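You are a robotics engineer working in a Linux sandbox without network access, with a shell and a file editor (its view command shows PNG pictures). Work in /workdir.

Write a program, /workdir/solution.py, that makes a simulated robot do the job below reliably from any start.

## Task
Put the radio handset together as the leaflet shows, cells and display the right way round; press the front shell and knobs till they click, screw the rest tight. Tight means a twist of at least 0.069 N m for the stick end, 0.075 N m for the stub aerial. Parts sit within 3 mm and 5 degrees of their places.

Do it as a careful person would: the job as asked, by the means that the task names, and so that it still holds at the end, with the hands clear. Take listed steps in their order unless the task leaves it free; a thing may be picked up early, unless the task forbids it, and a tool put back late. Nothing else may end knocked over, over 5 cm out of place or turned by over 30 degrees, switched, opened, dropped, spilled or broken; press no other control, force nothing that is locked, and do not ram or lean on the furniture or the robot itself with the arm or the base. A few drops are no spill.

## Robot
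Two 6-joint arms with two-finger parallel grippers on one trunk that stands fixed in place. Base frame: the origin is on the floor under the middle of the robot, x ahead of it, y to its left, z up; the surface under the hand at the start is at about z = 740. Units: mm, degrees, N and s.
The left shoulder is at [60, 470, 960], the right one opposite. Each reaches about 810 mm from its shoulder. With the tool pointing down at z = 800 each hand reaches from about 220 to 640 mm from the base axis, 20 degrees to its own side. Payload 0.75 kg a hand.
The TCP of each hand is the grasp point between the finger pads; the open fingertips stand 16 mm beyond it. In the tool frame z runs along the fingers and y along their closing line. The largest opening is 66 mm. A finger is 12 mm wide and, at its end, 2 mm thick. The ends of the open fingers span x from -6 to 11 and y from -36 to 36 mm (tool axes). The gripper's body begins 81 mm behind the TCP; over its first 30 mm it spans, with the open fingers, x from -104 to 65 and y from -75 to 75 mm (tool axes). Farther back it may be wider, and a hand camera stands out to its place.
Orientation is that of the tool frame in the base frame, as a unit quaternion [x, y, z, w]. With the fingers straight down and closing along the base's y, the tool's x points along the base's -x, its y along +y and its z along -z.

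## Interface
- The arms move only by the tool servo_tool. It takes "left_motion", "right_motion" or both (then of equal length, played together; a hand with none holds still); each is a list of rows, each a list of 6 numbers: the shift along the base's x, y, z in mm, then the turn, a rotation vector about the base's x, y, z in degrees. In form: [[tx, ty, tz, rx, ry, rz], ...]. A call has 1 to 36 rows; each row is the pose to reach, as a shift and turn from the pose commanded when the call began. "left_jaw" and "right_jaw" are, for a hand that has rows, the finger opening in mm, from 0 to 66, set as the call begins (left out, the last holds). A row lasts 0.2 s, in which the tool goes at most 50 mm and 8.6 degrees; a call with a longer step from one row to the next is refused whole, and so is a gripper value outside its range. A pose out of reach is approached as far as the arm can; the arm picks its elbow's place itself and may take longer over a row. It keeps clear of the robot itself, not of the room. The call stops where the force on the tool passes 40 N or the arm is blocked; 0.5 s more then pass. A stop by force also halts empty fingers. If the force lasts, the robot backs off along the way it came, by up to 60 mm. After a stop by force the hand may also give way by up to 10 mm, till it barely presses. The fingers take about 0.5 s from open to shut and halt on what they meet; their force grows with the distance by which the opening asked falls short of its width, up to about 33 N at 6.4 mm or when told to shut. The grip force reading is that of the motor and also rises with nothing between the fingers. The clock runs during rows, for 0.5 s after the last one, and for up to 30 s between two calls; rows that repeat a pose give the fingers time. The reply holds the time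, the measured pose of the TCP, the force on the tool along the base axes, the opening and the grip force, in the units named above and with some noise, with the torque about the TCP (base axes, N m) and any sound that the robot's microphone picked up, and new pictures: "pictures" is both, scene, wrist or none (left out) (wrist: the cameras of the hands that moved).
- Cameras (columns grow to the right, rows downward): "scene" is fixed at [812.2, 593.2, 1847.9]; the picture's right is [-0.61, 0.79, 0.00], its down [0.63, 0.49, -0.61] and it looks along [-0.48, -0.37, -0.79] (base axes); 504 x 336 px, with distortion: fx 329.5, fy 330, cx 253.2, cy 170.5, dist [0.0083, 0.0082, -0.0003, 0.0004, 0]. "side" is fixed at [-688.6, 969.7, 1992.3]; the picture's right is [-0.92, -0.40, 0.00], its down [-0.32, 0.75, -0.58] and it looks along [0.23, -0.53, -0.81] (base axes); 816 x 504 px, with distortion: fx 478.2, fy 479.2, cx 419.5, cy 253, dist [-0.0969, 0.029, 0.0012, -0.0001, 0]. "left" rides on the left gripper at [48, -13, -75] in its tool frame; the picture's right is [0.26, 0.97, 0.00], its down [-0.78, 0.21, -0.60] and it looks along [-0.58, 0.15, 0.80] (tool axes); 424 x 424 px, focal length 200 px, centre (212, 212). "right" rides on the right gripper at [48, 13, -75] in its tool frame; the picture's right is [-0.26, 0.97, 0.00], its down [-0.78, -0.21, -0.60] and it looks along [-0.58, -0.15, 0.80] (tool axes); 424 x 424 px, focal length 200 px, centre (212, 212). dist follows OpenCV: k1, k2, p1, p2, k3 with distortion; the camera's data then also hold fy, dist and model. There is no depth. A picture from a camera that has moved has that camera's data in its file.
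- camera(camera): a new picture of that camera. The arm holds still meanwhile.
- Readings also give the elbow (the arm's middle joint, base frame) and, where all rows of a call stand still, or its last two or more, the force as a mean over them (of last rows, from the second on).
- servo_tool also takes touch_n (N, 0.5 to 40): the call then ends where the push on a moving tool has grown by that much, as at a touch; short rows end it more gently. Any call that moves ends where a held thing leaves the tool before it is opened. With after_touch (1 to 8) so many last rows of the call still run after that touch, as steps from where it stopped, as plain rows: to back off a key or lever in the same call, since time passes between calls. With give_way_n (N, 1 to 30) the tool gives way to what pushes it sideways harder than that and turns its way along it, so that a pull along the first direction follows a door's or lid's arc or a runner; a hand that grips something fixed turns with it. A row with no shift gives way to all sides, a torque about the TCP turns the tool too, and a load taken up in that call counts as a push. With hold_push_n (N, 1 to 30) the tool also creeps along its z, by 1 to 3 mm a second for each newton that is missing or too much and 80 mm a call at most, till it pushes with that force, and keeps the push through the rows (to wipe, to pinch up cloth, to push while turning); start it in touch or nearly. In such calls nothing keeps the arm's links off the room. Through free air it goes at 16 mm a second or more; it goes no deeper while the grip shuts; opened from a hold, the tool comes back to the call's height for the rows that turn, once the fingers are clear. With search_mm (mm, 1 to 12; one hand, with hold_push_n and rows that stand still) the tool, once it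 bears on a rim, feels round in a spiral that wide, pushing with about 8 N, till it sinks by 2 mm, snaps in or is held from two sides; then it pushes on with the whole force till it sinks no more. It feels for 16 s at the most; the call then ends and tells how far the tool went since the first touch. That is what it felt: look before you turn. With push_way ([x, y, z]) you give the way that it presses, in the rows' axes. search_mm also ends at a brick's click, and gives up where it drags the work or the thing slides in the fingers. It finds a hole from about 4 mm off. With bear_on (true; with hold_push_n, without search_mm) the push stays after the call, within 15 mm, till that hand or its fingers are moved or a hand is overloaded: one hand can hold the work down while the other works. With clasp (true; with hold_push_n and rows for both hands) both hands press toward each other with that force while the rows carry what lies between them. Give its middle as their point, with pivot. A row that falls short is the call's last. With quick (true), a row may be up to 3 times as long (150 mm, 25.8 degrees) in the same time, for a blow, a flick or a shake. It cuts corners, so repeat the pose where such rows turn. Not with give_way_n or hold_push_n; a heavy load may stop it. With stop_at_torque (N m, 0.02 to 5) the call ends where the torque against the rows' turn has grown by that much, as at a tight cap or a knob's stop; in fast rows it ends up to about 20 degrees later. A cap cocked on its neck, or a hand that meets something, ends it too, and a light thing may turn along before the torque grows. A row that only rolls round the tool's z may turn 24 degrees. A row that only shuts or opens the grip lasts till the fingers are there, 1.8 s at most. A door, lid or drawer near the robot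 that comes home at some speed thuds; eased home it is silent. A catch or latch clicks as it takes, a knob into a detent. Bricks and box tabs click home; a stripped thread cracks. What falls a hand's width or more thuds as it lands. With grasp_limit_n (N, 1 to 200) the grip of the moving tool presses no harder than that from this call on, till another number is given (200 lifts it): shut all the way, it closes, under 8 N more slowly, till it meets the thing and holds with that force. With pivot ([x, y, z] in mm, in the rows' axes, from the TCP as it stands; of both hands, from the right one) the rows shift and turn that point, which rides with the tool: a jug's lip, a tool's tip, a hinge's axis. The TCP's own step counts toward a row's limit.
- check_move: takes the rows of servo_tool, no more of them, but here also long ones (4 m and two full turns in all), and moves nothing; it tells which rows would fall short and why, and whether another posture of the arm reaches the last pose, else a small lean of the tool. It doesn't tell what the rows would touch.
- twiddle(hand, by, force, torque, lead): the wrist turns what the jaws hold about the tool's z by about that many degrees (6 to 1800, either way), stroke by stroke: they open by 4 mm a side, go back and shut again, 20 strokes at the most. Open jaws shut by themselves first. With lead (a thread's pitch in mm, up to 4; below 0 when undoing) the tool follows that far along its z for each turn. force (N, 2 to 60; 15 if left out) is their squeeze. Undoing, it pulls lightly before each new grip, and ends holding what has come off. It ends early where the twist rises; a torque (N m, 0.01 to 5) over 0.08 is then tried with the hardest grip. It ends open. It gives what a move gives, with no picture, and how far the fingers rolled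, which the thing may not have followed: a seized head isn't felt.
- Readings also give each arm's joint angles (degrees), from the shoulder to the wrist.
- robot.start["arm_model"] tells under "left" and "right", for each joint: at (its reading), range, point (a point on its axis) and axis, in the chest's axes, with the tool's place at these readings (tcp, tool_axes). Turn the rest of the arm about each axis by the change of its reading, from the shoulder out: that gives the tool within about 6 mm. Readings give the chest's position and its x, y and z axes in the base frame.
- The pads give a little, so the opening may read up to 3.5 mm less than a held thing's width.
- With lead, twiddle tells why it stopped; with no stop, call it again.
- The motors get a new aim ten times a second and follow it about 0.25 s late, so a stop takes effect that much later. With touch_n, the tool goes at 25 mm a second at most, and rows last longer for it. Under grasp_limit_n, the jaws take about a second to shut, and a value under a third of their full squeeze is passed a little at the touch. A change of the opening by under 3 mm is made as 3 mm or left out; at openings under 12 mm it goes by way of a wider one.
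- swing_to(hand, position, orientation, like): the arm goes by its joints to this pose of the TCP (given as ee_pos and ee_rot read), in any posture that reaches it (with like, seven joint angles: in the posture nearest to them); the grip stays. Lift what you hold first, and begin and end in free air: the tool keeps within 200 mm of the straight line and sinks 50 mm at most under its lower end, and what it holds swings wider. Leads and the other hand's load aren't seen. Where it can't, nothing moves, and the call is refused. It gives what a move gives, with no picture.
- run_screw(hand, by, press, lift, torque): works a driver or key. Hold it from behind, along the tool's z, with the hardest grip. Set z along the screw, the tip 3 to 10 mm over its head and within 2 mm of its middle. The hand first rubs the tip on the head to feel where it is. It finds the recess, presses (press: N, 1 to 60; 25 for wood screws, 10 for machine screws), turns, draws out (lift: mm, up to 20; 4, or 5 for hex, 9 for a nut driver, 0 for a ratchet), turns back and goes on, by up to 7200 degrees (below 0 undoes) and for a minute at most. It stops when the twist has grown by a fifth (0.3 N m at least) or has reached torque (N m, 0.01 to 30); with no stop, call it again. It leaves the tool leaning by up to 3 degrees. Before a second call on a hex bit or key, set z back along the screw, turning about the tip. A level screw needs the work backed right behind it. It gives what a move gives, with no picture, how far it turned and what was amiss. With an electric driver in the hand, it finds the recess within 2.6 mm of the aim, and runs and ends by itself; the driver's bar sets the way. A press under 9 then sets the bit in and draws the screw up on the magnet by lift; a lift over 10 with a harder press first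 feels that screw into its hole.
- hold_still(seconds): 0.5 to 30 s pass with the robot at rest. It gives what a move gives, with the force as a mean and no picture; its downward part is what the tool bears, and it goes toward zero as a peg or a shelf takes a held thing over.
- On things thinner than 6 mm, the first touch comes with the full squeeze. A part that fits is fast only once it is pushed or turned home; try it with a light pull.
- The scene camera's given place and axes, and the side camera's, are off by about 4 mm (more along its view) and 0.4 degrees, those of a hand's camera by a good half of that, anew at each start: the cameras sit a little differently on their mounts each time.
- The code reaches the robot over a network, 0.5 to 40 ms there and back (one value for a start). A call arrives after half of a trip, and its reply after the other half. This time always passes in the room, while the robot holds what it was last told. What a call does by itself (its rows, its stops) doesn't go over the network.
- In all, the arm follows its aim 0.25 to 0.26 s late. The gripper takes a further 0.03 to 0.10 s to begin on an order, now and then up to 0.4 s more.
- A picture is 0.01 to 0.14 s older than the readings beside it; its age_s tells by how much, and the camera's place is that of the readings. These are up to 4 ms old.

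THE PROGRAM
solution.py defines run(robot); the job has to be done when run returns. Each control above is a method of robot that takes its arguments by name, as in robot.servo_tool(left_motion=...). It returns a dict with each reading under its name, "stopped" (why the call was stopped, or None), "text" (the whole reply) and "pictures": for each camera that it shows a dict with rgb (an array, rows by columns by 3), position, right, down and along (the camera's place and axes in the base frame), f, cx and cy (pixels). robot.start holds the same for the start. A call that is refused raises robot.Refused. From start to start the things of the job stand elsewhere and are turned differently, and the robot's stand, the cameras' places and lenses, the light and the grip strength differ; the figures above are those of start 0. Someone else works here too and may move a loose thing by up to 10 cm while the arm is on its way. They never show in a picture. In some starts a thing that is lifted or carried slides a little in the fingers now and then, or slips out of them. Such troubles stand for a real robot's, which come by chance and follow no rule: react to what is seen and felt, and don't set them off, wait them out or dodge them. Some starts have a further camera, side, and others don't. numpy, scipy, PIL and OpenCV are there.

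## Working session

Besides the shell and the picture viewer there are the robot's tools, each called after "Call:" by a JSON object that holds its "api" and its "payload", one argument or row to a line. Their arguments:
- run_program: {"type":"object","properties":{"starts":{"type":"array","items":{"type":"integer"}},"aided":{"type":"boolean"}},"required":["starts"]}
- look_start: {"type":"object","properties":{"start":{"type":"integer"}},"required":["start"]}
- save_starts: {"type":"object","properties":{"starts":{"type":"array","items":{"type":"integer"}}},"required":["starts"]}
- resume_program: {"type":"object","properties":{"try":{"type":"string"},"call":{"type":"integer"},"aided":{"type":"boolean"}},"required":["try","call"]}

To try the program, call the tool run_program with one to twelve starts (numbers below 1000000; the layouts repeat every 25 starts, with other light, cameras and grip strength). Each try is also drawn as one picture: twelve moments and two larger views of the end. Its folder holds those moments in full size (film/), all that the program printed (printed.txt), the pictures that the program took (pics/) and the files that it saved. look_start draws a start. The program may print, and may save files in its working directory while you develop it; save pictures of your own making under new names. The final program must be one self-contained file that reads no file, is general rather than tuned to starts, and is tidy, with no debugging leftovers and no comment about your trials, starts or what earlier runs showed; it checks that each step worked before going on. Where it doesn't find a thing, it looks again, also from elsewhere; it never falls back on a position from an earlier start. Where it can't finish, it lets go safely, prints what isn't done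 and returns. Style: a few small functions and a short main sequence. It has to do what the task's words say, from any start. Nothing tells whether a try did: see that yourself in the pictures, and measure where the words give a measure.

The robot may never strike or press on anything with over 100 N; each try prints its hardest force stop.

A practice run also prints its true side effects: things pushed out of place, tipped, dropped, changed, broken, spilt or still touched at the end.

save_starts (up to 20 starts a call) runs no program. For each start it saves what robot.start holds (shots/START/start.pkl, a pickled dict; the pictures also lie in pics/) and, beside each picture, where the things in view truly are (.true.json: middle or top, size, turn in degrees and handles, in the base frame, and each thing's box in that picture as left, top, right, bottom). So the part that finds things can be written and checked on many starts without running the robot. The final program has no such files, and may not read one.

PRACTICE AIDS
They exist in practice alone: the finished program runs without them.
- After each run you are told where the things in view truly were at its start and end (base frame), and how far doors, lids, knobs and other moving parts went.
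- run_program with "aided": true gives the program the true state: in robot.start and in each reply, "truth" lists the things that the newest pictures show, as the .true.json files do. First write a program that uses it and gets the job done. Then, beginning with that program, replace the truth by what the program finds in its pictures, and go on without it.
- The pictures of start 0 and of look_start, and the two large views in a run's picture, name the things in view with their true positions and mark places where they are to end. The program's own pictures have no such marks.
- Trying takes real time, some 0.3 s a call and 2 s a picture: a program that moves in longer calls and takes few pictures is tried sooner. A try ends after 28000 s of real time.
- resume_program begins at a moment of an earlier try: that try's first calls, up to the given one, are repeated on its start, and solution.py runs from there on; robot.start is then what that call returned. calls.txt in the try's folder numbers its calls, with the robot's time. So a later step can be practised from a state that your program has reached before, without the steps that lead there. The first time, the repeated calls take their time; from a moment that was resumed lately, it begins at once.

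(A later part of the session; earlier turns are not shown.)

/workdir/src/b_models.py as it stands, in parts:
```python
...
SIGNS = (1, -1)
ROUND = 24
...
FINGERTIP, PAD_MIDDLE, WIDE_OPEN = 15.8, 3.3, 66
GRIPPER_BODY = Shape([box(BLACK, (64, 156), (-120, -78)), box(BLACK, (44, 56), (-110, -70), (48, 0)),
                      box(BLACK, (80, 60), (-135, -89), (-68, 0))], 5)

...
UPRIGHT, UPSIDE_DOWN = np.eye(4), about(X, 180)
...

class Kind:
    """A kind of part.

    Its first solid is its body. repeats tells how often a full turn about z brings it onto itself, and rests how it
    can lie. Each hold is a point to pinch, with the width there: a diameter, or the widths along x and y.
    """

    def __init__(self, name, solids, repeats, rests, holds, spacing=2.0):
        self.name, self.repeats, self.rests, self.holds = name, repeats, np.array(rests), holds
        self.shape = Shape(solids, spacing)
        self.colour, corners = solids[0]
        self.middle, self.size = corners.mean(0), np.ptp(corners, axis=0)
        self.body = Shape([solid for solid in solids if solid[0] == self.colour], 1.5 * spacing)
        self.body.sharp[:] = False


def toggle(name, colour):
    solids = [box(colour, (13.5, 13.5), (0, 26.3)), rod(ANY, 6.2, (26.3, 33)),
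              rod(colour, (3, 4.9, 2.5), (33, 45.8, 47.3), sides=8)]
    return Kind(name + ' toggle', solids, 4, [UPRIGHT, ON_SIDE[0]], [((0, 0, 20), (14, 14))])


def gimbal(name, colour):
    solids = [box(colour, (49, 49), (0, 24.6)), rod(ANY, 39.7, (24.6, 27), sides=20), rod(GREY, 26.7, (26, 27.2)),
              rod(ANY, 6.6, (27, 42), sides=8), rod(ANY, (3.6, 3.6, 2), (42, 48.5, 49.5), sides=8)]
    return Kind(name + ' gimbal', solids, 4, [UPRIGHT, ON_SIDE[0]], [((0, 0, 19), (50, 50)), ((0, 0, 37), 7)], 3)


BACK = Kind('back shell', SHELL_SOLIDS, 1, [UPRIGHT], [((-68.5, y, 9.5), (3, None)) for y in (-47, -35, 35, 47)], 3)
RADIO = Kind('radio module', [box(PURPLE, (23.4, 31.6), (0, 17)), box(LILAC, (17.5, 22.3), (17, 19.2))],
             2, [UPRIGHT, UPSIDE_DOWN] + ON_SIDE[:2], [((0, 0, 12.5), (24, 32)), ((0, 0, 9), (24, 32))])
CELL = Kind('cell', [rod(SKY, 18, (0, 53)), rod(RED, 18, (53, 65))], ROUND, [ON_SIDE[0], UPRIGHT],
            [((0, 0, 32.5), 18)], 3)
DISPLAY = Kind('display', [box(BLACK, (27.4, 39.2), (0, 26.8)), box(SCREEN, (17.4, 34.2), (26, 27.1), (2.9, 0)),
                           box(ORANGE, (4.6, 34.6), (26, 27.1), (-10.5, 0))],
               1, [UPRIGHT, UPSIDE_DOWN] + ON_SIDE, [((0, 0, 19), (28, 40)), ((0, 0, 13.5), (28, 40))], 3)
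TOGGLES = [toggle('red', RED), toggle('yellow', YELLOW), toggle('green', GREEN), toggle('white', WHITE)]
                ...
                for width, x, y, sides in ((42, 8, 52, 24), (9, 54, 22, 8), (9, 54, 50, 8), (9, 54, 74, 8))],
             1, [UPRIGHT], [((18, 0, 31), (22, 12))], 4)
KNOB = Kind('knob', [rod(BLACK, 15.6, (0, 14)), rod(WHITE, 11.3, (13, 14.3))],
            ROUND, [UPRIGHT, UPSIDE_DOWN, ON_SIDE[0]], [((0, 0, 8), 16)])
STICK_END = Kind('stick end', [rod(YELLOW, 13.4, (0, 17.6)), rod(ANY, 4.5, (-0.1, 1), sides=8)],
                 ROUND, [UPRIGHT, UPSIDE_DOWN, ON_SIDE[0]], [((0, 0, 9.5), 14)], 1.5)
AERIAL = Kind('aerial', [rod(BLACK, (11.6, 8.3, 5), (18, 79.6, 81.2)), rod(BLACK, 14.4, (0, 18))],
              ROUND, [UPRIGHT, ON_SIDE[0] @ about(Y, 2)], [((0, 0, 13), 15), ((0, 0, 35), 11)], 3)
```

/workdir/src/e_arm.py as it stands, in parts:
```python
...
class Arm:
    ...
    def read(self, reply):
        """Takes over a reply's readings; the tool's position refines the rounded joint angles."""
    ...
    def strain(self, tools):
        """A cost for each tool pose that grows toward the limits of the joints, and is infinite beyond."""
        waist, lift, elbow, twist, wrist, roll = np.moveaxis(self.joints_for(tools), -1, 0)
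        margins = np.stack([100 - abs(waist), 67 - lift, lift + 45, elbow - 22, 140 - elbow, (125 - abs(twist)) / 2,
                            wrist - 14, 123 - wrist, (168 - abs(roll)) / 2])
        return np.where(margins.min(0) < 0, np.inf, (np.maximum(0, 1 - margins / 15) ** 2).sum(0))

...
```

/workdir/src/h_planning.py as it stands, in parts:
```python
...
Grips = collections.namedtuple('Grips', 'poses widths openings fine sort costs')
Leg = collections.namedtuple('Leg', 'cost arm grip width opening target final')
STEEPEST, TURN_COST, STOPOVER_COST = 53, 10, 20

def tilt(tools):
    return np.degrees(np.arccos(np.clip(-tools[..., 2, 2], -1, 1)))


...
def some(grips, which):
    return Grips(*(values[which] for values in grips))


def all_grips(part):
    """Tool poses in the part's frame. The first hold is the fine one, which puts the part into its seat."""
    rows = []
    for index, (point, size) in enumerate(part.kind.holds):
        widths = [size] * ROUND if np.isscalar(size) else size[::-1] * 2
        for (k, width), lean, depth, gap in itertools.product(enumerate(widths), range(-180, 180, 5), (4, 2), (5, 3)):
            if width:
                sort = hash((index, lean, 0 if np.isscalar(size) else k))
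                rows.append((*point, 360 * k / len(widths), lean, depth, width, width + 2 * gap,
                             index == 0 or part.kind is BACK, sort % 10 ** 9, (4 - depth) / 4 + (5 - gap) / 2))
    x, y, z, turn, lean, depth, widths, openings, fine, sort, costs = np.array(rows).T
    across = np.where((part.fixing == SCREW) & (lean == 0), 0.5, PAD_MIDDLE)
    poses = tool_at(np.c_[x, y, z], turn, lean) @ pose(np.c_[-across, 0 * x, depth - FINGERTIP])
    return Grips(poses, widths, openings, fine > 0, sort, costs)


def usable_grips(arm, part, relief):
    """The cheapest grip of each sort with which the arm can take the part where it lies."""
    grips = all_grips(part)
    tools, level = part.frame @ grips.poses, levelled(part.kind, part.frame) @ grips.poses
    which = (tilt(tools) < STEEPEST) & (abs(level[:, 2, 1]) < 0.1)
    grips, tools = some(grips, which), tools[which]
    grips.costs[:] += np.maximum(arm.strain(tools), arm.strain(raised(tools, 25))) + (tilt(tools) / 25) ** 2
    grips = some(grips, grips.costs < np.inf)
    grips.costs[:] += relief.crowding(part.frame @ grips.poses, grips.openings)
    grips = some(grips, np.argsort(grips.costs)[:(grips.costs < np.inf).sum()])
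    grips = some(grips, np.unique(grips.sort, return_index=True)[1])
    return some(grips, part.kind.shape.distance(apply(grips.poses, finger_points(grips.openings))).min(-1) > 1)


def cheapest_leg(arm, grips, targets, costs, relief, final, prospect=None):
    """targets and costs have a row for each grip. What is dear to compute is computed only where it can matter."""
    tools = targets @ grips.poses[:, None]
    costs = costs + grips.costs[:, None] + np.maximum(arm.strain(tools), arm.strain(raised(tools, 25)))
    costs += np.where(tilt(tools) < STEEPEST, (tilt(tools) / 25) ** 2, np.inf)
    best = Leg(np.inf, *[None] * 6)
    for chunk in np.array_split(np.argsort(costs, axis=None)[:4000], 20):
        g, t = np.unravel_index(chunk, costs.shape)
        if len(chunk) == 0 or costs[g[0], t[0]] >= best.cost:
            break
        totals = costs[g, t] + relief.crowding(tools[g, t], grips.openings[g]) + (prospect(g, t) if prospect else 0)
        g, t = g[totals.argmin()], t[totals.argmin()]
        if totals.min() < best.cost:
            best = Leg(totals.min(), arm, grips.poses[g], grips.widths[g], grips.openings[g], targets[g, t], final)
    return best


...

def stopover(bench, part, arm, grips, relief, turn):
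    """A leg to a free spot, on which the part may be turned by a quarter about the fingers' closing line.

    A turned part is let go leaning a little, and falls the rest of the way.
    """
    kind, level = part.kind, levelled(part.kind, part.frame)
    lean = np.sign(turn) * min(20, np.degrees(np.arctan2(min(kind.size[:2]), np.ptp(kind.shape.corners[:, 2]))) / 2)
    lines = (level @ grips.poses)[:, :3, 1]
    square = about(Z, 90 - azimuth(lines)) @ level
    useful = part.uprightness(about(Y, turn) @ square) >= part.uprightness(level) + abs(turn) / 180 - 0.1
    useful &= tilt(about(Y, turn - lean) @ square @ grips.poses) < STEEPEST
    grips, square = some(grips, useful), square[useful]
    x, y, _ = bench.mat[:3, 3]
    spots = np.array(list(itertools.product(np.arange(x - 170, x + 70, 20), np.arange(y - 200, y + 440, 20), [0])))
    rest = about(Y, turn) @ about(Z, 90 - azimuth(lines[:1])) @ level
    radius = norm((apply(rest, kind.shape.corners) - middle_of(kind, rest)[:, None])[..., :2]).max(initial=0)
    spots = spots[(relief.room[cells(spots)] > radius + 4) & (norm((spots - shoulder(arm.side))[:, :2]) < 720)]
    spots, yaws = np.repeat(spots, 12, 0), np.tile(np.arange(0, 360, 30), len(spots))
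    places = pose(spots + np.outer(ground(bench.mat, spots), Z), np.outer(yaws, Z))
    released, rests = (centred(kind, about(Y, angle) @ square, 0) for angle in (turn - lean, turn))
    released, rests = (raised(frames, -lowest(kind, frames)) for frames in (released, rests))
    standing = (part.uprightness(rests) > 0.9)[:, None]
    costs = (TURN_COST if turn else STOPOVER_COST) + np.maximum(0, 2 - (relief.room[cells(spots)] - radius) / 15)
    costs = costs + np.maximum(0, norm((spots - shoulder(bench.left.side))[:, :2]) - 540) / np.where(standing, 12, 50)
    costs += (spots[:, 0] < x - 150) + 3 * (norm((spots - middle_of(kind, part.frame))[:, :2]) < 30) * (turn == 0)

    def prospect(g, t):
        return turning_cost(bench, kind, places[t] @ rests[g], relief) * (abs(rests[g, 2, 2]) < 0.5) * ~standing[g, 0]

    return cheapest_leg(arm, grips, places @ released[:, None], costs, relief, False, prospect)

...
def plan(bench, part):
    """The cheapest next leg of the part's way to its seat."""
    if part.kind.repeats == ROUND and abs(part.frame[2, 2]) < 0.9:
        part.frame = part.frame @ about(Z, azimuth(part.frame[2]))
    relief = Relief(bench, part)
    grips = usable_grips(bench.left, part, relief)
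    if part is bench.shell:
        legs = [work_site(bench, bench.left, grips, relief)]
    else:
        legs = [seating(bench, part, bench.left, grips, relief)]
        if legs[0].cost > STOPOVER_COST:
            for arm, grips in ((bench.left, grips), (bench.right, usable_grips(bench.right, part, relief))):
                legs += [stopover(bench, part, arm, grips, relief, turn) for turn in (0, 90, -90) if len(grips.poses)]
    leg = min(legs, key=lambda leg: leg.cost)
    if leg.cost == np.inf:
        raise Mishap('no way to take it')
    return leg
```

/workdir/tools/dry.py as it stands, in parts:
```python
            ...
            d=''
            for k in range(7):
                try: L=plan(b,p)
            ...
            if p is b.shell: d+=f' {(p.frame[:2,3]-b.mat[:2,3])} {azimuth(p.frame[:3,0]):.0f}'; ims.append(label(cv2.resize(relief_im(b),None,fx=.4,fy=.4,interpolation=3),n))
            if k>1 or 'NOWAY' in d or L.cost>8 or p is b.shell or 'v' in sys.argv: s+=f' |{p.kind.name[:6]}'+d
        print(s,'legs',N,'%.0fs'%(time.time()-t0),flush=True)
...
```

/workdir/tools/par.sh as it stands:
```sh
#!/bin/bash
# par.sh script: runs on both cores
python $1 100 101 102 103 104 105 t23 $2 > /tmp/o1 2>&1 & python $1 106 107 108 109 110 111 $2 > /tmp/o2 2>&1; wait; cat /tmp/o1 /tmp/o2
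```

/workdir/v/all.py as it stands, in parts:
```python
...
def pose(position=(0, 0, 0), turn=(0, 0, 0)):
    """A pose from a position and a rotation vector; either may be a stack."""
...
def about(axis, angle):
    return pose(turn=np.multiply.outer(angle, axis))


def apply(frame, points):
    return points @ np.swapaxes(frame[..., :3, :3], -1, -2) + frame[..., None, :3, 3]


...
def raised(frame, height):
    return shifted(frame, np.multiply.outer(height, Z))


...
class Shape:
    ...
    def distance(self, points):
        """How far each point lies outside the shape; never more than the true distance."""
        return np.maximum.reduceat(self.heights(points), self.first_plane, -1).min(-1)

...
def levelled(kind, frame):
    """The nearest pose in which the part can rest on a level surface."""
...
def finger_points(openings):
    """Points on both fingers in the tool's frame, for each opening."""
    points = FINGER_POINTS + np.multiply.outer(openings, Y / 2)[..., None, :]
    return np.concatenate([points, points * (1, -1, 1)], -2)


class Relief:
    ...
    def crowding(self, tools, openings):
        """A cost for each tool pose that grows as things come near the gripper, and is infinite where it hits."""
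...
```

```bash
cd /workdir; python - <<'E'
p='src/b_models.py'; s=open(p).read()
s=s.replace('''class Kind:
''','''def by_sides(point, along_x, along_y):
    """A hold: the ways to pinch a point, each with the turn that brings y onto the closing line, and the width."""
    return [(point, 90 * k * Z, width) for k, width in enumerate((along_y, along_x) * 2) if width]


def by_round(height, width):
    return [(height * Z, turn * Z, width) for turn in np.arange(ROUND) * 360 / ROUND]


def by_ends(length):
    return [(length / 2 * Z, 90 * sign * X, length) for sign in SIGNS]


class Kind:
''')
s=s.replace("can lie. Each hold is a point to pinch, with the width there: a diameter, or the widths along x and y.","can lie. Its first hold is the one by which it goes into its seat.")
s=s.replace("[((0, 0, 20), (14, 14))])\n\n","[by_sides(20 * Z, 14, 14), by_ends(47)])\n\n")
s=s.replace("[((0, 0, 20), (14, 14))]","[by_sides(20 * Z, 14, 14), by_ends(39)]")
s=s.replace("[((0, 0, 19), (50, 50)), ((0, 0, 37), 7)]","[by_sides(19 * Z, 50, 50), by_round(38, 7)]")
s=s.replace("[((-68.5, y, 9.5), (3, None)) for y in (-47, -35, 35, 47)]","\n            [by_sides((-68.5, y, z), 3, None) for z in (10, 11, 12, 13) for y in (35, 47, 56)]").replace("[UPRIGHT], \n","[UPRIGHT],\n")
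s=s.replace("[((0, 0, 12.5), (24, 32)), ((0, 0, 9), (24, 32))]","[by_sides(z * Z, 24, 32) for z in (14, 9)] + [by_ends(19)]")
s=s.replace("[((0, 0, 32.5), 18)]","[by_round(32.5, 18)]")
s=s.replace("[((0, 0, 19), (28, 40)), ((0, 0, 13.5), (28, 40))]","[by_sides(z * Z, 28, 40) for z in (19, 13)] + [by_ends(27)]")
s=s.replace("[((18, 0, 31), (22, 12))]","[by_sides((18, 0, z), 22, 12) for z in (31, 34)]")
s=s.replace("[((0, 0, 8), 16)]","[by_round(8, 16), by_ends(14)]")
s=s.replace("[((0, 0, 9.5), 14)]","[by_round(9.5, 14), by_ends(18)]")
s=s.replace("[((0, 0, 13), 15), ((0, 0, 35), 11)]","[by_round(13, 15), by_round(35, 11)]")
s=s.replace("box(BLACK, (80, 60), (-135, -89), (-68, 0))], 5)","box(BLACK, (80, 60), (-135, -89), (-68, 0)), box(BLACK, (80, 90), (-230, -120))], 5)")
open(p,'w').write(s)
p='src/e_arm.py'; s=open(p).read()
s=s.replace("67 - lift,","(69.5 - lift) * 2,").replace("elbow - 22","elbow - 20")
open(p,'w').write(s)
p='src/h_planning.py'; s=open(p).read()
a=s.index('def all_grips'); b=s.index('def cheapest_leg')
s=s[:a]+'''def all_grips(part):
    """Tool poses in the part's frame. Grips of one sort differ only in ways that do not matter once it is lifted."""
    rows = np.array([(*point, *turn, width, index, k * (len(hold) < ROUND), lean, depth, gap)
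                     for index, hold in enumerate(part.kind.holds) for k, (point, turn, width) in enumerate(hold)
                     for lean, depth, gap in itertools.product(range(-180, 180, 5), (4, 2), (5, 3))])
    widths, index, side, lean, depth, gap = rows[:, 6:].T
    across = np.where((part.fixing == SCREW) & (lean == 0), 0.5, PAD_MIDDLE)
    poses = pose(rows[:, :3], rows[:, 3:6]) @ about(Y, 180 - lean) @ pose(np.c_[-across, 0 * lean, depth - FINGERTIP])
    upward = (levelled(part.kind, part.frame) @ poses)[:, 2, :2]
    sort = np.unique(np.c_[index, side, (30 * upward).round()], axis=0, return_inverse=True)[1].ravel()
    costs = np.where(abs(upward[:, 1]) < 0.45, (4 - depth) / 4 + (5 - gap) / 2 + index / 4, np.inf)
    return Grips(poses, widths, widths + 2 * gap, index == 0, sort, costs)


def awkwardness(arm, tools):
    """The cost of a tool pose and of the way up from it."""
    strain = np.maximum(arm.strain(tools), arm.strain(raised(tools, 25)))
    return np.where(tilt(tools) < STEEPEST, strain + (tilt(tools) / 25) ** 2, np.inf)


def usable_grips(arm, part, relief):
    """The cheapest grip of each sort with which the arm can take the part where it lies."""
    def self_contact(grips):
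        points = apply(grips.poses, finger_points(grips.openings)[:, FINGER_ENDS])
        return np.array([np.interp(part.kind.shape.distance(each).min(), (0.5, 0.6, 2), (np.inf, 3, 0)) for each in points])

    grips = all_grips(part)
    for cost in (lambda grips: awkwardness(arm, part.frame @ grips.poses),
                 lambda grips: relief.crowding(part.frame @ grips.poses, grips.openings), self_contact):
        grips.costs[:] += cost(grips)
        grips = some(grips, np.argsort(grips.costs)[:(grips.costs < np.inf).sum()])
    return some(grips, np.unique(grips.sort, return_index=True)[1])


'''+s[b:]
s=s.replace('''    costs = costs + grips.costs[:, None] + np.maximum(arm.strain(tools), arm.strain(raised(tools, 25)))
    costs += np.where(tilt(tools) < STEEPEST, (tilt(tools) / 25) ** 2, np.inf)
''','''    costs = costs + grips.costs[:, None] + awkwardness(arm, tools)
''').replace("STOPOVER_COST = 53","STOPOVER_COST = 66").replace("[:, FINGER_ENDS]","")
s=s.replace("np.array([np.interp(part.kind.shape.distance(each).min(), (0.5, 0.6, 2), (np.inf, 3, 0)) for each in points])","np.interp([part.kind.shape.distance(each).min() for each in points], (0.5, 2), (3, 0), np.inf)")
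s=s.replace('''    A turned part is let go leaning a little, and falls the rest of the way.
    """
    kind, level = part.kind, levelled(part.kind, part.frame)
    lean = np.sign(turn) * min(20, np.degrees(np.arctan2(min(kind.size[:2]), np.ptp(kind.shape.corners[:, 2]))) / 2)
''','''    It is let go short of level by so many halves of the angle at which it would topple, and falls the rest.
    """
    kind, level = part.kind, levelled(part.kind, part.frame)
    lean = short * min(20, np.degrees(np.arctan2(min(kind.size[:2]), np.ptp(kind.shape.corners[:, 2]))) / 2)
''').replace("grips, relief, turn):","grips, relief, turn, short):")
s=s.replace("costs = (TURN_COST if turn else STOPOVER_COST) +","costs = (TURN_COST if turn else STOPOVER_COST + 6 * abs(short)) +")
s=s.replace('''                legs += [stopover(bench, part, arm, grips, relief, turn) for turn in (0, 90, -90) if len(grips.poses)]
''','''                for turn, short in ((90, 1), (-90, -1), (0, 0), (0, 1), (0, -1)):
                    if len(grips.poses) and min(leg.cost for leg in legs) > STOPOVER_COST + 8 * (abs(short) > abs(turn)) - 10 * bool(turn):
                        legs.append(stopover(bench, part, arm, grips, relief, turn, short))
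''')
open(p,'w').write(s)
E
cd tools; sed -i "s/if k>1 or 'NOWAY' in d or L.cost>8 or p is b.shell/if k>1 or 'NOWAY' in d or L.cost>11 or p is b.shell or 'gimb' in p.kind.name/; s/for k in range(7)/for k in range(5)/" dry.py;  ./par.sh dry.py | cut -c1-420
```

```text
100[510.  80.] |back s l5/5(2) [-30. 470.] 165 |red gi r30/30(27) l0/0(3) |blue g l38/55(29) l0/0(3) legs 31 9s
101[560.  30.] |back s l0/0(4) [-90. 500.] 0 |red gi r36/50(29) l0/0(3) |blue g r48/65(33) l0/0(3) legs 33 8s
102[460.  80.] |back s l5/5(4) [  0. 490.] 45 |displa r30/40(14) l30/40(14) l0/0(0) |red gi r20/20(22) l0/0(3) |blue g l25/25(23) l5/5(3) legs 30 9s
103[460. -20.] |back s l5/5(3) [-40. 510.] -90 |red gi r15/15(22) l0/0(3) |blue g r10/30(24) l0/0(4) |stick  r5/5(22) l35/36(15) l0/0(0) legs 34 11s
104[510.  30.] |back s l5/5(3) [-60. 500.] -75 |red to r10/10(29) r35/47(17) l0/0(0) |red gi l63/65(45) l0/0(3) |blue g r41/60(31) l0/0(4) legs 32 9s
105[510.  30.] |back s l5/5(2) [-60. 490.] -75 |red gi r30/30(25) l0/0(3) |blue g r25/25(25) l0/0(4) legs 31 9s
t23[460. -20.] |back s l5/5(2) [-30. 500.] -90 |red gi r10/10(22) l0/0(3) |blue g r20/40(25) l0/0(4) |stick  r10/10(22) l35/36(15) l0/0(0) legs 35 11s
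106[ 510. -120.] |back s l20/20(6) [-30. 480.] 120 |red gi r0/0(26) l0/0(3) |blue g r37/55(34) l0/0(3) |stick  r0/0(25) l35/36(15) l0/0(0) legs 35 9s
107[460. -20.] |back s l5/5(2) [-20. 480.] -90 |red gi r10/10(22) l0/0(3) |blue g r30/30(25) l0/0(4) |stick  r35/36(15) l35/36(15) l0/0(0) legs 33 10s
108[ 460. -120.] |back s l10/10(3) [-50. 490.] -90 |red gi r11/30(34) l20/20(23) l0/0(3) |blue g l39/55(29) l0/0(4) legs 34 11s
109[560. -70.] |back s l20/20(8) [-60. 500.] 105 |red gi r25/25(28) l0/0(3) |blue g r35/35(30) l0/0(3) |stick  l15/15(22) l35/36(15) l0/0(0) legs 34 9s
110[510. -70.] |back s l10/10(4) [-40. 500.] 105 |potent r5/5(22) l35/46(16) l0/0(0) |red gi r16/35(25) l0/0(4) |blue g r52/55(39) l0/0(3) legs 34 10s
111[510. -70.] |back s l10/10(4) [-40. 500.] 105 |red gi r28/45(28) l0/0(3) |blue g r20/20(24) l0/0(3) legs 34 10s
```

```bash
cd /workdir && ls && wc -l src/* tools/* && cat src/a_geometry.py src/b_models.py
```

```text
pics
runs
shots
solution.py
src
start0
tools
v
    188 src/a_geometry.py
    143 src/b_models.py
    139 src/c_vision.py
     40 src/d_calibration.py
    127 src/e_arm.py
    164 src/f_finding.py
    119 src/g_bench.py
    159 src/h_planning.py
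      0 tools/__pycache__
     64 tools/ba.py
      2 tools/both.py
     68 tools/cal0.py
     50 tools/colstat.py
     25 tools/cover.py
     20 tools/det.py
    116 tools/dev.py
     28 tools/dry.py
     47 tools/fingerfit.py
     28 tools/fitk.py
     18 tools/fitk2.py
     18 tools/fitk3.py
     11 tools/gauge.py
     95 tools/lib.py
      8 tools/lst.py
     12 tools/mont.py
     30 tools/ortho.py
      3 tools/par.sh
     46 tools/partfit.py
     13 tools/plot.py
     35 tools/rig.py
     49 tools/shellfit.py
     11 tools/show.py
     13 tools/stat.py
     10 tools/stat2.py
      4 tools/sv.py
     21 tools/sweep.py
     15 tools/sweep2.py
      7 tools/t1.py
     19 tools/t2.py
      8 tools/t3.py
     44 tools/t4.py
      9 tools/t5.py
     12 tools/t6.py
     11 tools/t7.py
     29 tools/t8.py
      7 tools/up.py
   2085 totalwc: tools/__pycache__: Is a directory
```

```bash
cd /workdir && cat src/c_vision.py src/d_calibration.py src/e_arm.py
```

```text
# ---------------------------------------------------------------- pictures

FOCAL, CENTRE, FINGER_ROW = 200.4, 211.5, 135
MAT_COLOUR = np.array([0.84, 1.0, 0.84])


def tones(rgb):
    """Brightness and two colour differences, on a logarithmic scale."""
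    logs = np.log(np.asarray(rgb, np.float32) + 20)
    return logs @ np.array([[1 / 3, 1, 0], [1 / 3, -1, 1], [1 / 3, 0, -1]], np.float32)


def likeness(colours, tone):
    """How well each tone fits its colour, from 0 to 1."""
    distances = []
    for ranges in (COLOUR_RANGES[colours, 0], COLOUR_RANGES[colours, 1]):
        beyond = np.maximum(0, np.maximum(ranges[..., 0] - tone, tone - ranges[..., 1])) * np.float32((5, 20, 20))
        distances.append(dot(beyond, beyond))
    return np.exp(-0.5 * np.minimum(*distances))


class View:
    """A hand-camera picture with the arm's state at the time."""

    def __init__(self, arm, rgb):
        self.arm, self.joints, self.opening, self.rgb = arm, arm.joints, arm.opening, rgb
        self.develop()

    def develop(self):
        self.tones = tones(cv2.GaussianBlur(self.rgb.astype(np.float32), (0, 0), 0.7) * self.arm.white_balance)
        self.locate()

    def locate(self):
        self.tool = self.arm.true_pose(self.joints)
        self.camera = self.tool @ self.arm.mount()

    def pixels(self, points):
        local = (points - self.camera[:3, 3]) @ self.camera[:3, :3]
        depth = np.maximum(local[..., 2], 1e-3)
        return local[..., :2] / depth[..., None] * FOCAL + CENTRE, depth

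    def sample(self, pixels):
        flat = np.resize(pixels.astype(np.float32), (pixels.size // 2048 + 1, 1024, 2))
        values = cv2.remap(self.tones, flat, None, cv2.INTER_LINEAR, borderMode=cv2.BORDER_REPLICATE)
        return values.reshape(-1, 3)[:pixels.size // 2].reshape(pixels.shape[:-1] + (3,))

    def shows(self, points, others=(), margin=1.0):
        """Whether each point is in the picture, not behind a finger or one of the other (shape, pose)."""
        pixels, _ = self.pixels(points)
        seen = (abs(pixels - CENTRE) < CENTRE - 4).all(-1)
        fingers = [(FINGER, frame, margin, FINGER_ROW) for frame in finger_poses(self.tool, self.opening)]
        for shape, frame, grown, row in fingers + [(shape, frame, -0.25, 0) for shape, frame in others]:
            back, test = inv(frame), seen & (pixels[..., 1] > row)
            seen[test] = ~shape.hides(apply(back, self.camera[None, :3, 3]), apply(back, points[test]), grown)
        return seen


def outline(view, shape, frames, others):
    """The edge points that the view should show of the shape in each of the frames."""
    eyes = apply(inv(frames), view.camera[None, :3, 3])
    facing = dot(shape.normals, (eyes - shape.points)[:, :, None]) > 0
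    border = facing[..., 0] != facing[..., 1]
    which, index = np.nonzero(border | facing[..., 0] & shape.sharp)
    if len(frames) <= 10:
        free = ~shape.hides(eyes[which, 0], shape.points[index])
        which, index = which[free], index[free]
    world = [dot(frames[which, :3, :3], v[index, None]) for v in (shape.points, shape.tangents, shape.middles)]
    lever, tangent, middle = world
    origin = frames[which, :3, 3]
    seen = view.shows(origin + lever, others)
    return [v[seen] for v in (which, index, border[which, index], origin, lever, tangent, middle)]


def match(view, shape, frames, reach, others=()):
    """Compares the shape's edges with the picture's, up to reach pixels away.

    For each frame, gives the normal equations of the nudge that lays them on one another, and a score.
    """
    which, index, border, origin, lever, tangent, middle = outline(view, shape, frames, others)
    pixel, depth = view.pixels(origin + lever)
    along = view.pixels(origin + lever + tangent)[0] - pixel
    across = unit(along[:, ::-1] * (1, -1))
    across *= np.sign(dot(across, pixel - view.pixels(origin + middle)[0]) + 1e-9)[:, None]
    offsets = np.arange(-round(reach) - 3, round(reach) + 4)
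    profile = view.sample(pixel[:, None] + across[:, None] * offsets[:, None])
    contrast = norm((profile[:, 2:] - profile[:, :-2]) * np.float32((1, 1.5, 1.2)))
    before, peak, after = contrast[:, 1:-3], contrast[:, 2:-2], contrast[:, 3:-1]
    found = offsets[3:-3] + np.clip(0.5 * (after - before) / np.maximum(2 * peak - before - after, 1e-6), -1, 1)
    alike = likeness(shape.colours[index, None], profile)
    inside, outside = np.maximum(alike[:, 1:-5], alike[:, :-6]), np.minimum(alike[:, 5:-1], alike[:, 6:])
    merit = (peak >= np.maximum(before, after)) * peak ** 2 / (peak ** 2 + 0.07 ** 2)
    apart = 0.6 * ~np.isin(shape.colours[index, None], (ANY, GREY))
    merit *= np.where(border[:, None], inside * (1 - apart * outside), np.maximum(inside, outside))
    merit *= np.exp(-2 * (found / reach) ** 2)
    best = np.arange(len(index)), merit.argmax(1)
    merit, found, length = merit[best], found[best], norm(along)
    normal = np.c_[across * FOCAL, -dot(across, pixel - CENTRE)] / depth[:, None] @ view.camera[:3, :3].T
    rows = np.c_[normal, np.radians(np.cross(lever, normal)), found]
    weighted = rows * np.sqrt(merit * np.minimum(length, 3) / 3)[:, None]
    ends = np.searchsorted(which, np.arange(len(frames) + 1))
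    sums = np.array([weighted[a:b].T @ weighted[a:b] for a, b in zip(ends, ends[1:])])
    main = border & (shape.colours[index] == shape.solids[0][0])
    credit = np.where(main, merit, 0.5 * (merit - 0.3))
    score = np.stack([np.bincount(which, length * v, len(frames)) for v in (credit, main)], -1)
    return sums[:, :6, :6], sums[:, :6, 6], score


def colour_match(view, shape, frames, others=()):
    """For each frame, how many of the shape's patches in sight have their colour, and how many are in sight."""
    points, normals, colours = shape.patches
    eyes = apply(inv(frames), view.camera[None, :3, 3])
    which, index = np.nonzero((dot(normals, unit(eyes - points)) > 0.25) & (colours != ANY))
    if len(frames) <= 10:
        free = ~shape.hides(eyes[which, 0], points[index], -0.05)
        which, index = which[free], index[free]
    world = dot(frames[which, :3, :3], points[index, None]) + frames[which, :3, 3]
    seen = view.shows(world, others)
    alike = likeness(colours[index], view.sample(view.pixels(world)[0]))
    return np.stack([np.bincount(which, seen * v, len(frames)) for v in (alike, 1)], -1)


def quality(views, shape, frames, others=(), reach=2):
    """How well the views show the shape in each frame, by its edges and its colours; about 0 to 1."""
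    edges = sum(match(view, shape, frames, reach, others)[2] for view in views)
    colours = sum(colour_match(view, shape, frames, others) for view in views)
    return np.sqrt(edges[:, 0].clip(0) / (edges[:, 1] + 20) * colours[:, 0] / (colours[:, 1] + 1))


def fit(views, shape, frames, slack, reaches, others=()):
    """Refines the frames in all views. slack is how far they may stray: six spreads, or an information matrix."""
    start, prior = frames, np.diag(np.power(slack, -2.0)) if np.ndim(slack) == 1 else slack
    for reach in reaches:
        information, pull, score = map(sum, zip(*(match(view, shape, frames, reach, others) for view in views)))
        trust = min(1, (2 / reach) ** 2)
        pull = pull * trust + dot(prior, step_between(frames, start)[:, None])
        frames = nudged(frames, np.linalg.solve(information * trust + prior, pull[..., None])[..., 0])
    return frames, score, information


# ---------------------------------------------------------------- calibration

def balance_white(arm, views):
    pixels = np.vstack([view.rgb[::4, ::4].reshape(-1, 3) for view in views if view.arm is arm]).astype(float)
    red, green, blue = pixels.T
    mat = np.median(pixels[(green > 1.04 * red) & (green > blue) & (green > 60)], 0)
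    arm.white_balance = np.float32(MAT_COLOUR * mat[1] / mat)


def find_mat(views):
    """Where a rectangle of the mat's size covers the most green."""
    grid = np.dstack(np.meshgrid(np.arange(200, 850, 5), np.arange(-600, 600, 5), MAT_TOP, indexing='ij'))[..., :3]
    votes = np.zeros(grid.shape[:2], np.float32)
    for view in views:
        tone = view.sample(view.pixels(grid)[0])
        votes += view.shows(grid) * (likeness(GREEN_MAT, tone) - likeness(WOOD, tone))
    covered = cv2.boxFilter(np.sign(votes.round()), -1, (128, 58), borderType=cv2.BORDER_CONSTANT)
    return pose(grid.reshape(-1, 3)[covered.argmax()])


def calibrate(arm, views, mat, reaches):
    """Fits the errors of the arm's joints, camera mount and base so that its views show the bench where it is."""
    spreads = np.r_[1, 0.5, 0.5, 3, 1.5, 3, 2, 2, 2, 0.2, 0.2, 0.2, 10, 10, 1.5, 0.35, 0.35, 0.01]
    wobble = np.diag([0.2] * 3 + [0.04] * 3) ** 2
    for reach in reaches:
        information, pull = np.diag(spreads ** -2.0), -arm.errors / spreads ** 2
        probes = arm.errors + np.eye(len(spreads)) * 0.01
        for view in views:
            cameras = arm.true_pose(view.joints, probes) @ arm.mount(probes)
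            slopes = step_between(mat, view.camera @ inv(cameras) @ mat) / 0.01
            seen, wanted, _ = match(view, MAT if reach > 3 else MAT_WITH_SHELL, mat[None], reach)
            seen, wanted = (v[0] * min(1, (2 / reach) ** 2) for v in (seen, wanted))
            weight = slopes @ inv(np.eye(6) + seen @ wobble)
            information += weight @ seen @ slopes.T
            pull += weight @ wanted
        arm.errors = arm.errors + np.linalg.solve(information, pull)
        for view in views:
            view.locate()


# ---------------------------------------------------------------- arms

ROWS_PER_CALL, LONGEST_SPAN = 36, 590
STILL = np.array([0.02, 0.02, 0.025, 0.06, 0.06, 0.15])


class Mishap(Exception):
    """A step did not go as planned."""


class Arm:
    """One arm. Its joints trail their aims by a lag that depends on the way they last moved."""

    def __init__(self, robot, name):
        self.robot, self.name, self.side = robot, name, 1 if name == 'right' else -1
        self.errors, self.white_balance = np.zeros(18), np.ones(3, np.float32)
        self.lag_rising = np.array([-0.2, 0.15, -0.1, -0.15, -0.45, -0.2])
        self.lag_falling = np.array([0.2, 0.0, 0.85, 0.15, 0.25, 0.2])
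        self.read(robot.start)
        self.aim = self.joints

    def read(self, reply):
        """Takes over a reply's readings; the tool's position refines the rounded joint angles."""
        joints = np.delete(reply[self.name + '_joint angles'], 2).astype(float)
        slopes = jacobian(self.side, joints)[:3]
        miss = reply[self.name + '_ee_pos'] - forward(self.side, joints)[:3, 3]
        self.joints = joints + slopes.T @ np.linalg.solve(slopes @ slopes.T + 20 * np.eye(3), miss)
        self.opening = reply[self.name + '_gripper_width']
        self.reply = reply

    def base(self, errors):
        return pose(shoulder(self.side) + errors[..., 12:15], errors[..., 15:]) @ pose(-shoulder(self.side))

    def true_pose(self, joints, errors=None):
        errors = self.errors if errors is None else errors
        return self.base(errors) @ forward(self.side, joints + errors[..., :6])

    def mount(self, errors=None):
        return nudged(camera_mount(self.side), (self.errors if errors is None else errors)[..., 6:12])

    @property
    def tool(self):
        return self.true_pose(self.joints)

    def joints_for(self, tool):
        return inverse(self.side, inv(self.base(self.errors)) @ tool) - self.errors[:6]

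    def strain(self, tools):
        """A cost for each tool pose that grows toward the limits of the joints, and is infinite beyond."""
        waist, lift, elbow, twist, wrist, roll = np.moveaxis(self.joints_for(tools), -1, 0)
        margins = np.stack([100 - abs(waist), (69.5 - lift) * 2, lift + 45, elbow - 20, 140 - elbow, (125 - abs(twist)) / 2,
                            wrist - 14, 123 - wrist, (168 - abs(roll)) / 2])
        return np.where(margins.min(0) < 0, np.inf, (np.maximum(0, 1 - margins / 15) ** 2).sum(0))

    def within_reach(self, tool):
        """The pose, drawn toward the shoulder if it lies too far out."""
        wrist = tool[:3, 3] - tool[:3, 2] * HAND - shoulder(self.side)
        excess = norm(wrist[:2]) - np.sqrt(LONGEST_SPAN ** 2 - wrist[2] ** 2)
        return shifted(tool, -max(0, excess) * unit(wrist * (1, 1, 0)))

    def send(self, aims, opening=None, **options):
        """Plays joint aims as rows, with more rows between those that lie too far apart."""
        aims = np.vstack([self.aim, aims])
        poses = forward(self.side, aims)
        steps = step_between(poses[:-1], poses[1:])
        counts = np.maximum(norm(steps[:, :3]) / 40, norm(steps[:, 3:]) / 7).astype(int) + 1
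        aims = np.vstack([np.linspace(a, b, n + 1)[1:] for a, b, n in zip(aims, aims[1:], counts)])
        if opening is not None:
            options[self.name + '_jaw'] = float(opening)
        for chunk in np.array_split(aims, (len(aims) - 1) // ROWS_PER_CALL + 1):
            rows = step_between(forward(self.side, self.aim), forward(self.side, chunk))
            self.read(self.robot.servo_tool(**{self.name + '_motion': rows.tolist()}, **options))
            self.aim = self.joints if self.reply['stopped'] else chunk[-1]
            if self.reply['stopped']:
                raise Mishap(self.reply['stopped'])

    def follow(self, path, learn=True, **options):
        """Leads the joints along a path, taking up their play first and at each reversal."""
        path = np.vstack([self.joints, path])
        idle = np.ptp(path, axis=0) < STILL
        path[:, idle] = self.joints[idle]
        radii = norm((forward(self.side, path)[:, :3, 3] - shoulder(self.side))[:, :2])
        lag, way, aims = self.joints - self.aim, np.zeros(6), []
        for start, end, radius in zip(path, path[1:], radii[1:]):
            way = np.where(abs(end - start) * len(path) > STILL, np.sign(end - start), way)
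            sag = np.array([0, 0.0053 * radius, 0, 0, 0, 0])
            lag = np.select([way > 0, way < 0], [self.lag_rising, self.lag_falling + sag], lag)
            aims += [end - lag] if aims else [start - lag, end - lag]
        self.send(aims + aims[-1:], **options)
        if learn:
            miss = np.clip(self.joints - path[-1], -1, 1) / 2
            self.lag_rising += miss * (way > 0)
            self.lag_falling += miss * (way < 0)

    def line(self, start, end, pace):
        """The joint angles along a straight line, pace mm apart."""
        step = step_between(start, end)
        count = int(max(norm(step[:3]), 5 * norm(step[3:])) / pace) + 1
        return self.joints_for(nudged(start, np.linspace(0 * step, step, count + 1)[1:]))

    def move(self, target, pace=15, **options):
        self.follow(self.line(self.tool, target, pace), **options)

    def miss(self, target):
        return norm(step_between(self.tool @ pose(Z * FINGERTIP), target @ pose(Z * FINGERTIP)) * (1, 1, 0.5, 1, 1, 1))

    def settle(self, target, tolerance, **options):
        for _ in range(6):
            if self.miss(target) < tolerance:
                break
            self.move(target, **options)

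    def swing(self, target):
        """Goes through free air by the joints; this also sets the aim anew."""
        self.aim = self.joints_for(target) - (0, 1, 0.4, 0, 0, 0)
        aim = forward(self.side, self.aim)
        self.read(self.robot.swing_to(hand=self.name, position=aim[:3, 3].tolist(),
                                      orientation=Rotation.from_matrix(aim[:3, :3]).as_quat().tolist(),
                                      like=np.insert(self.aim, 2, 0).tolist()))

    def grip(self, opening):
        self.send([self.aim] * 4, opening)

    def look(self):
        return View(self, self.robot.camera(camera=self.name)['pictures'][self.name]['rgb'])
```

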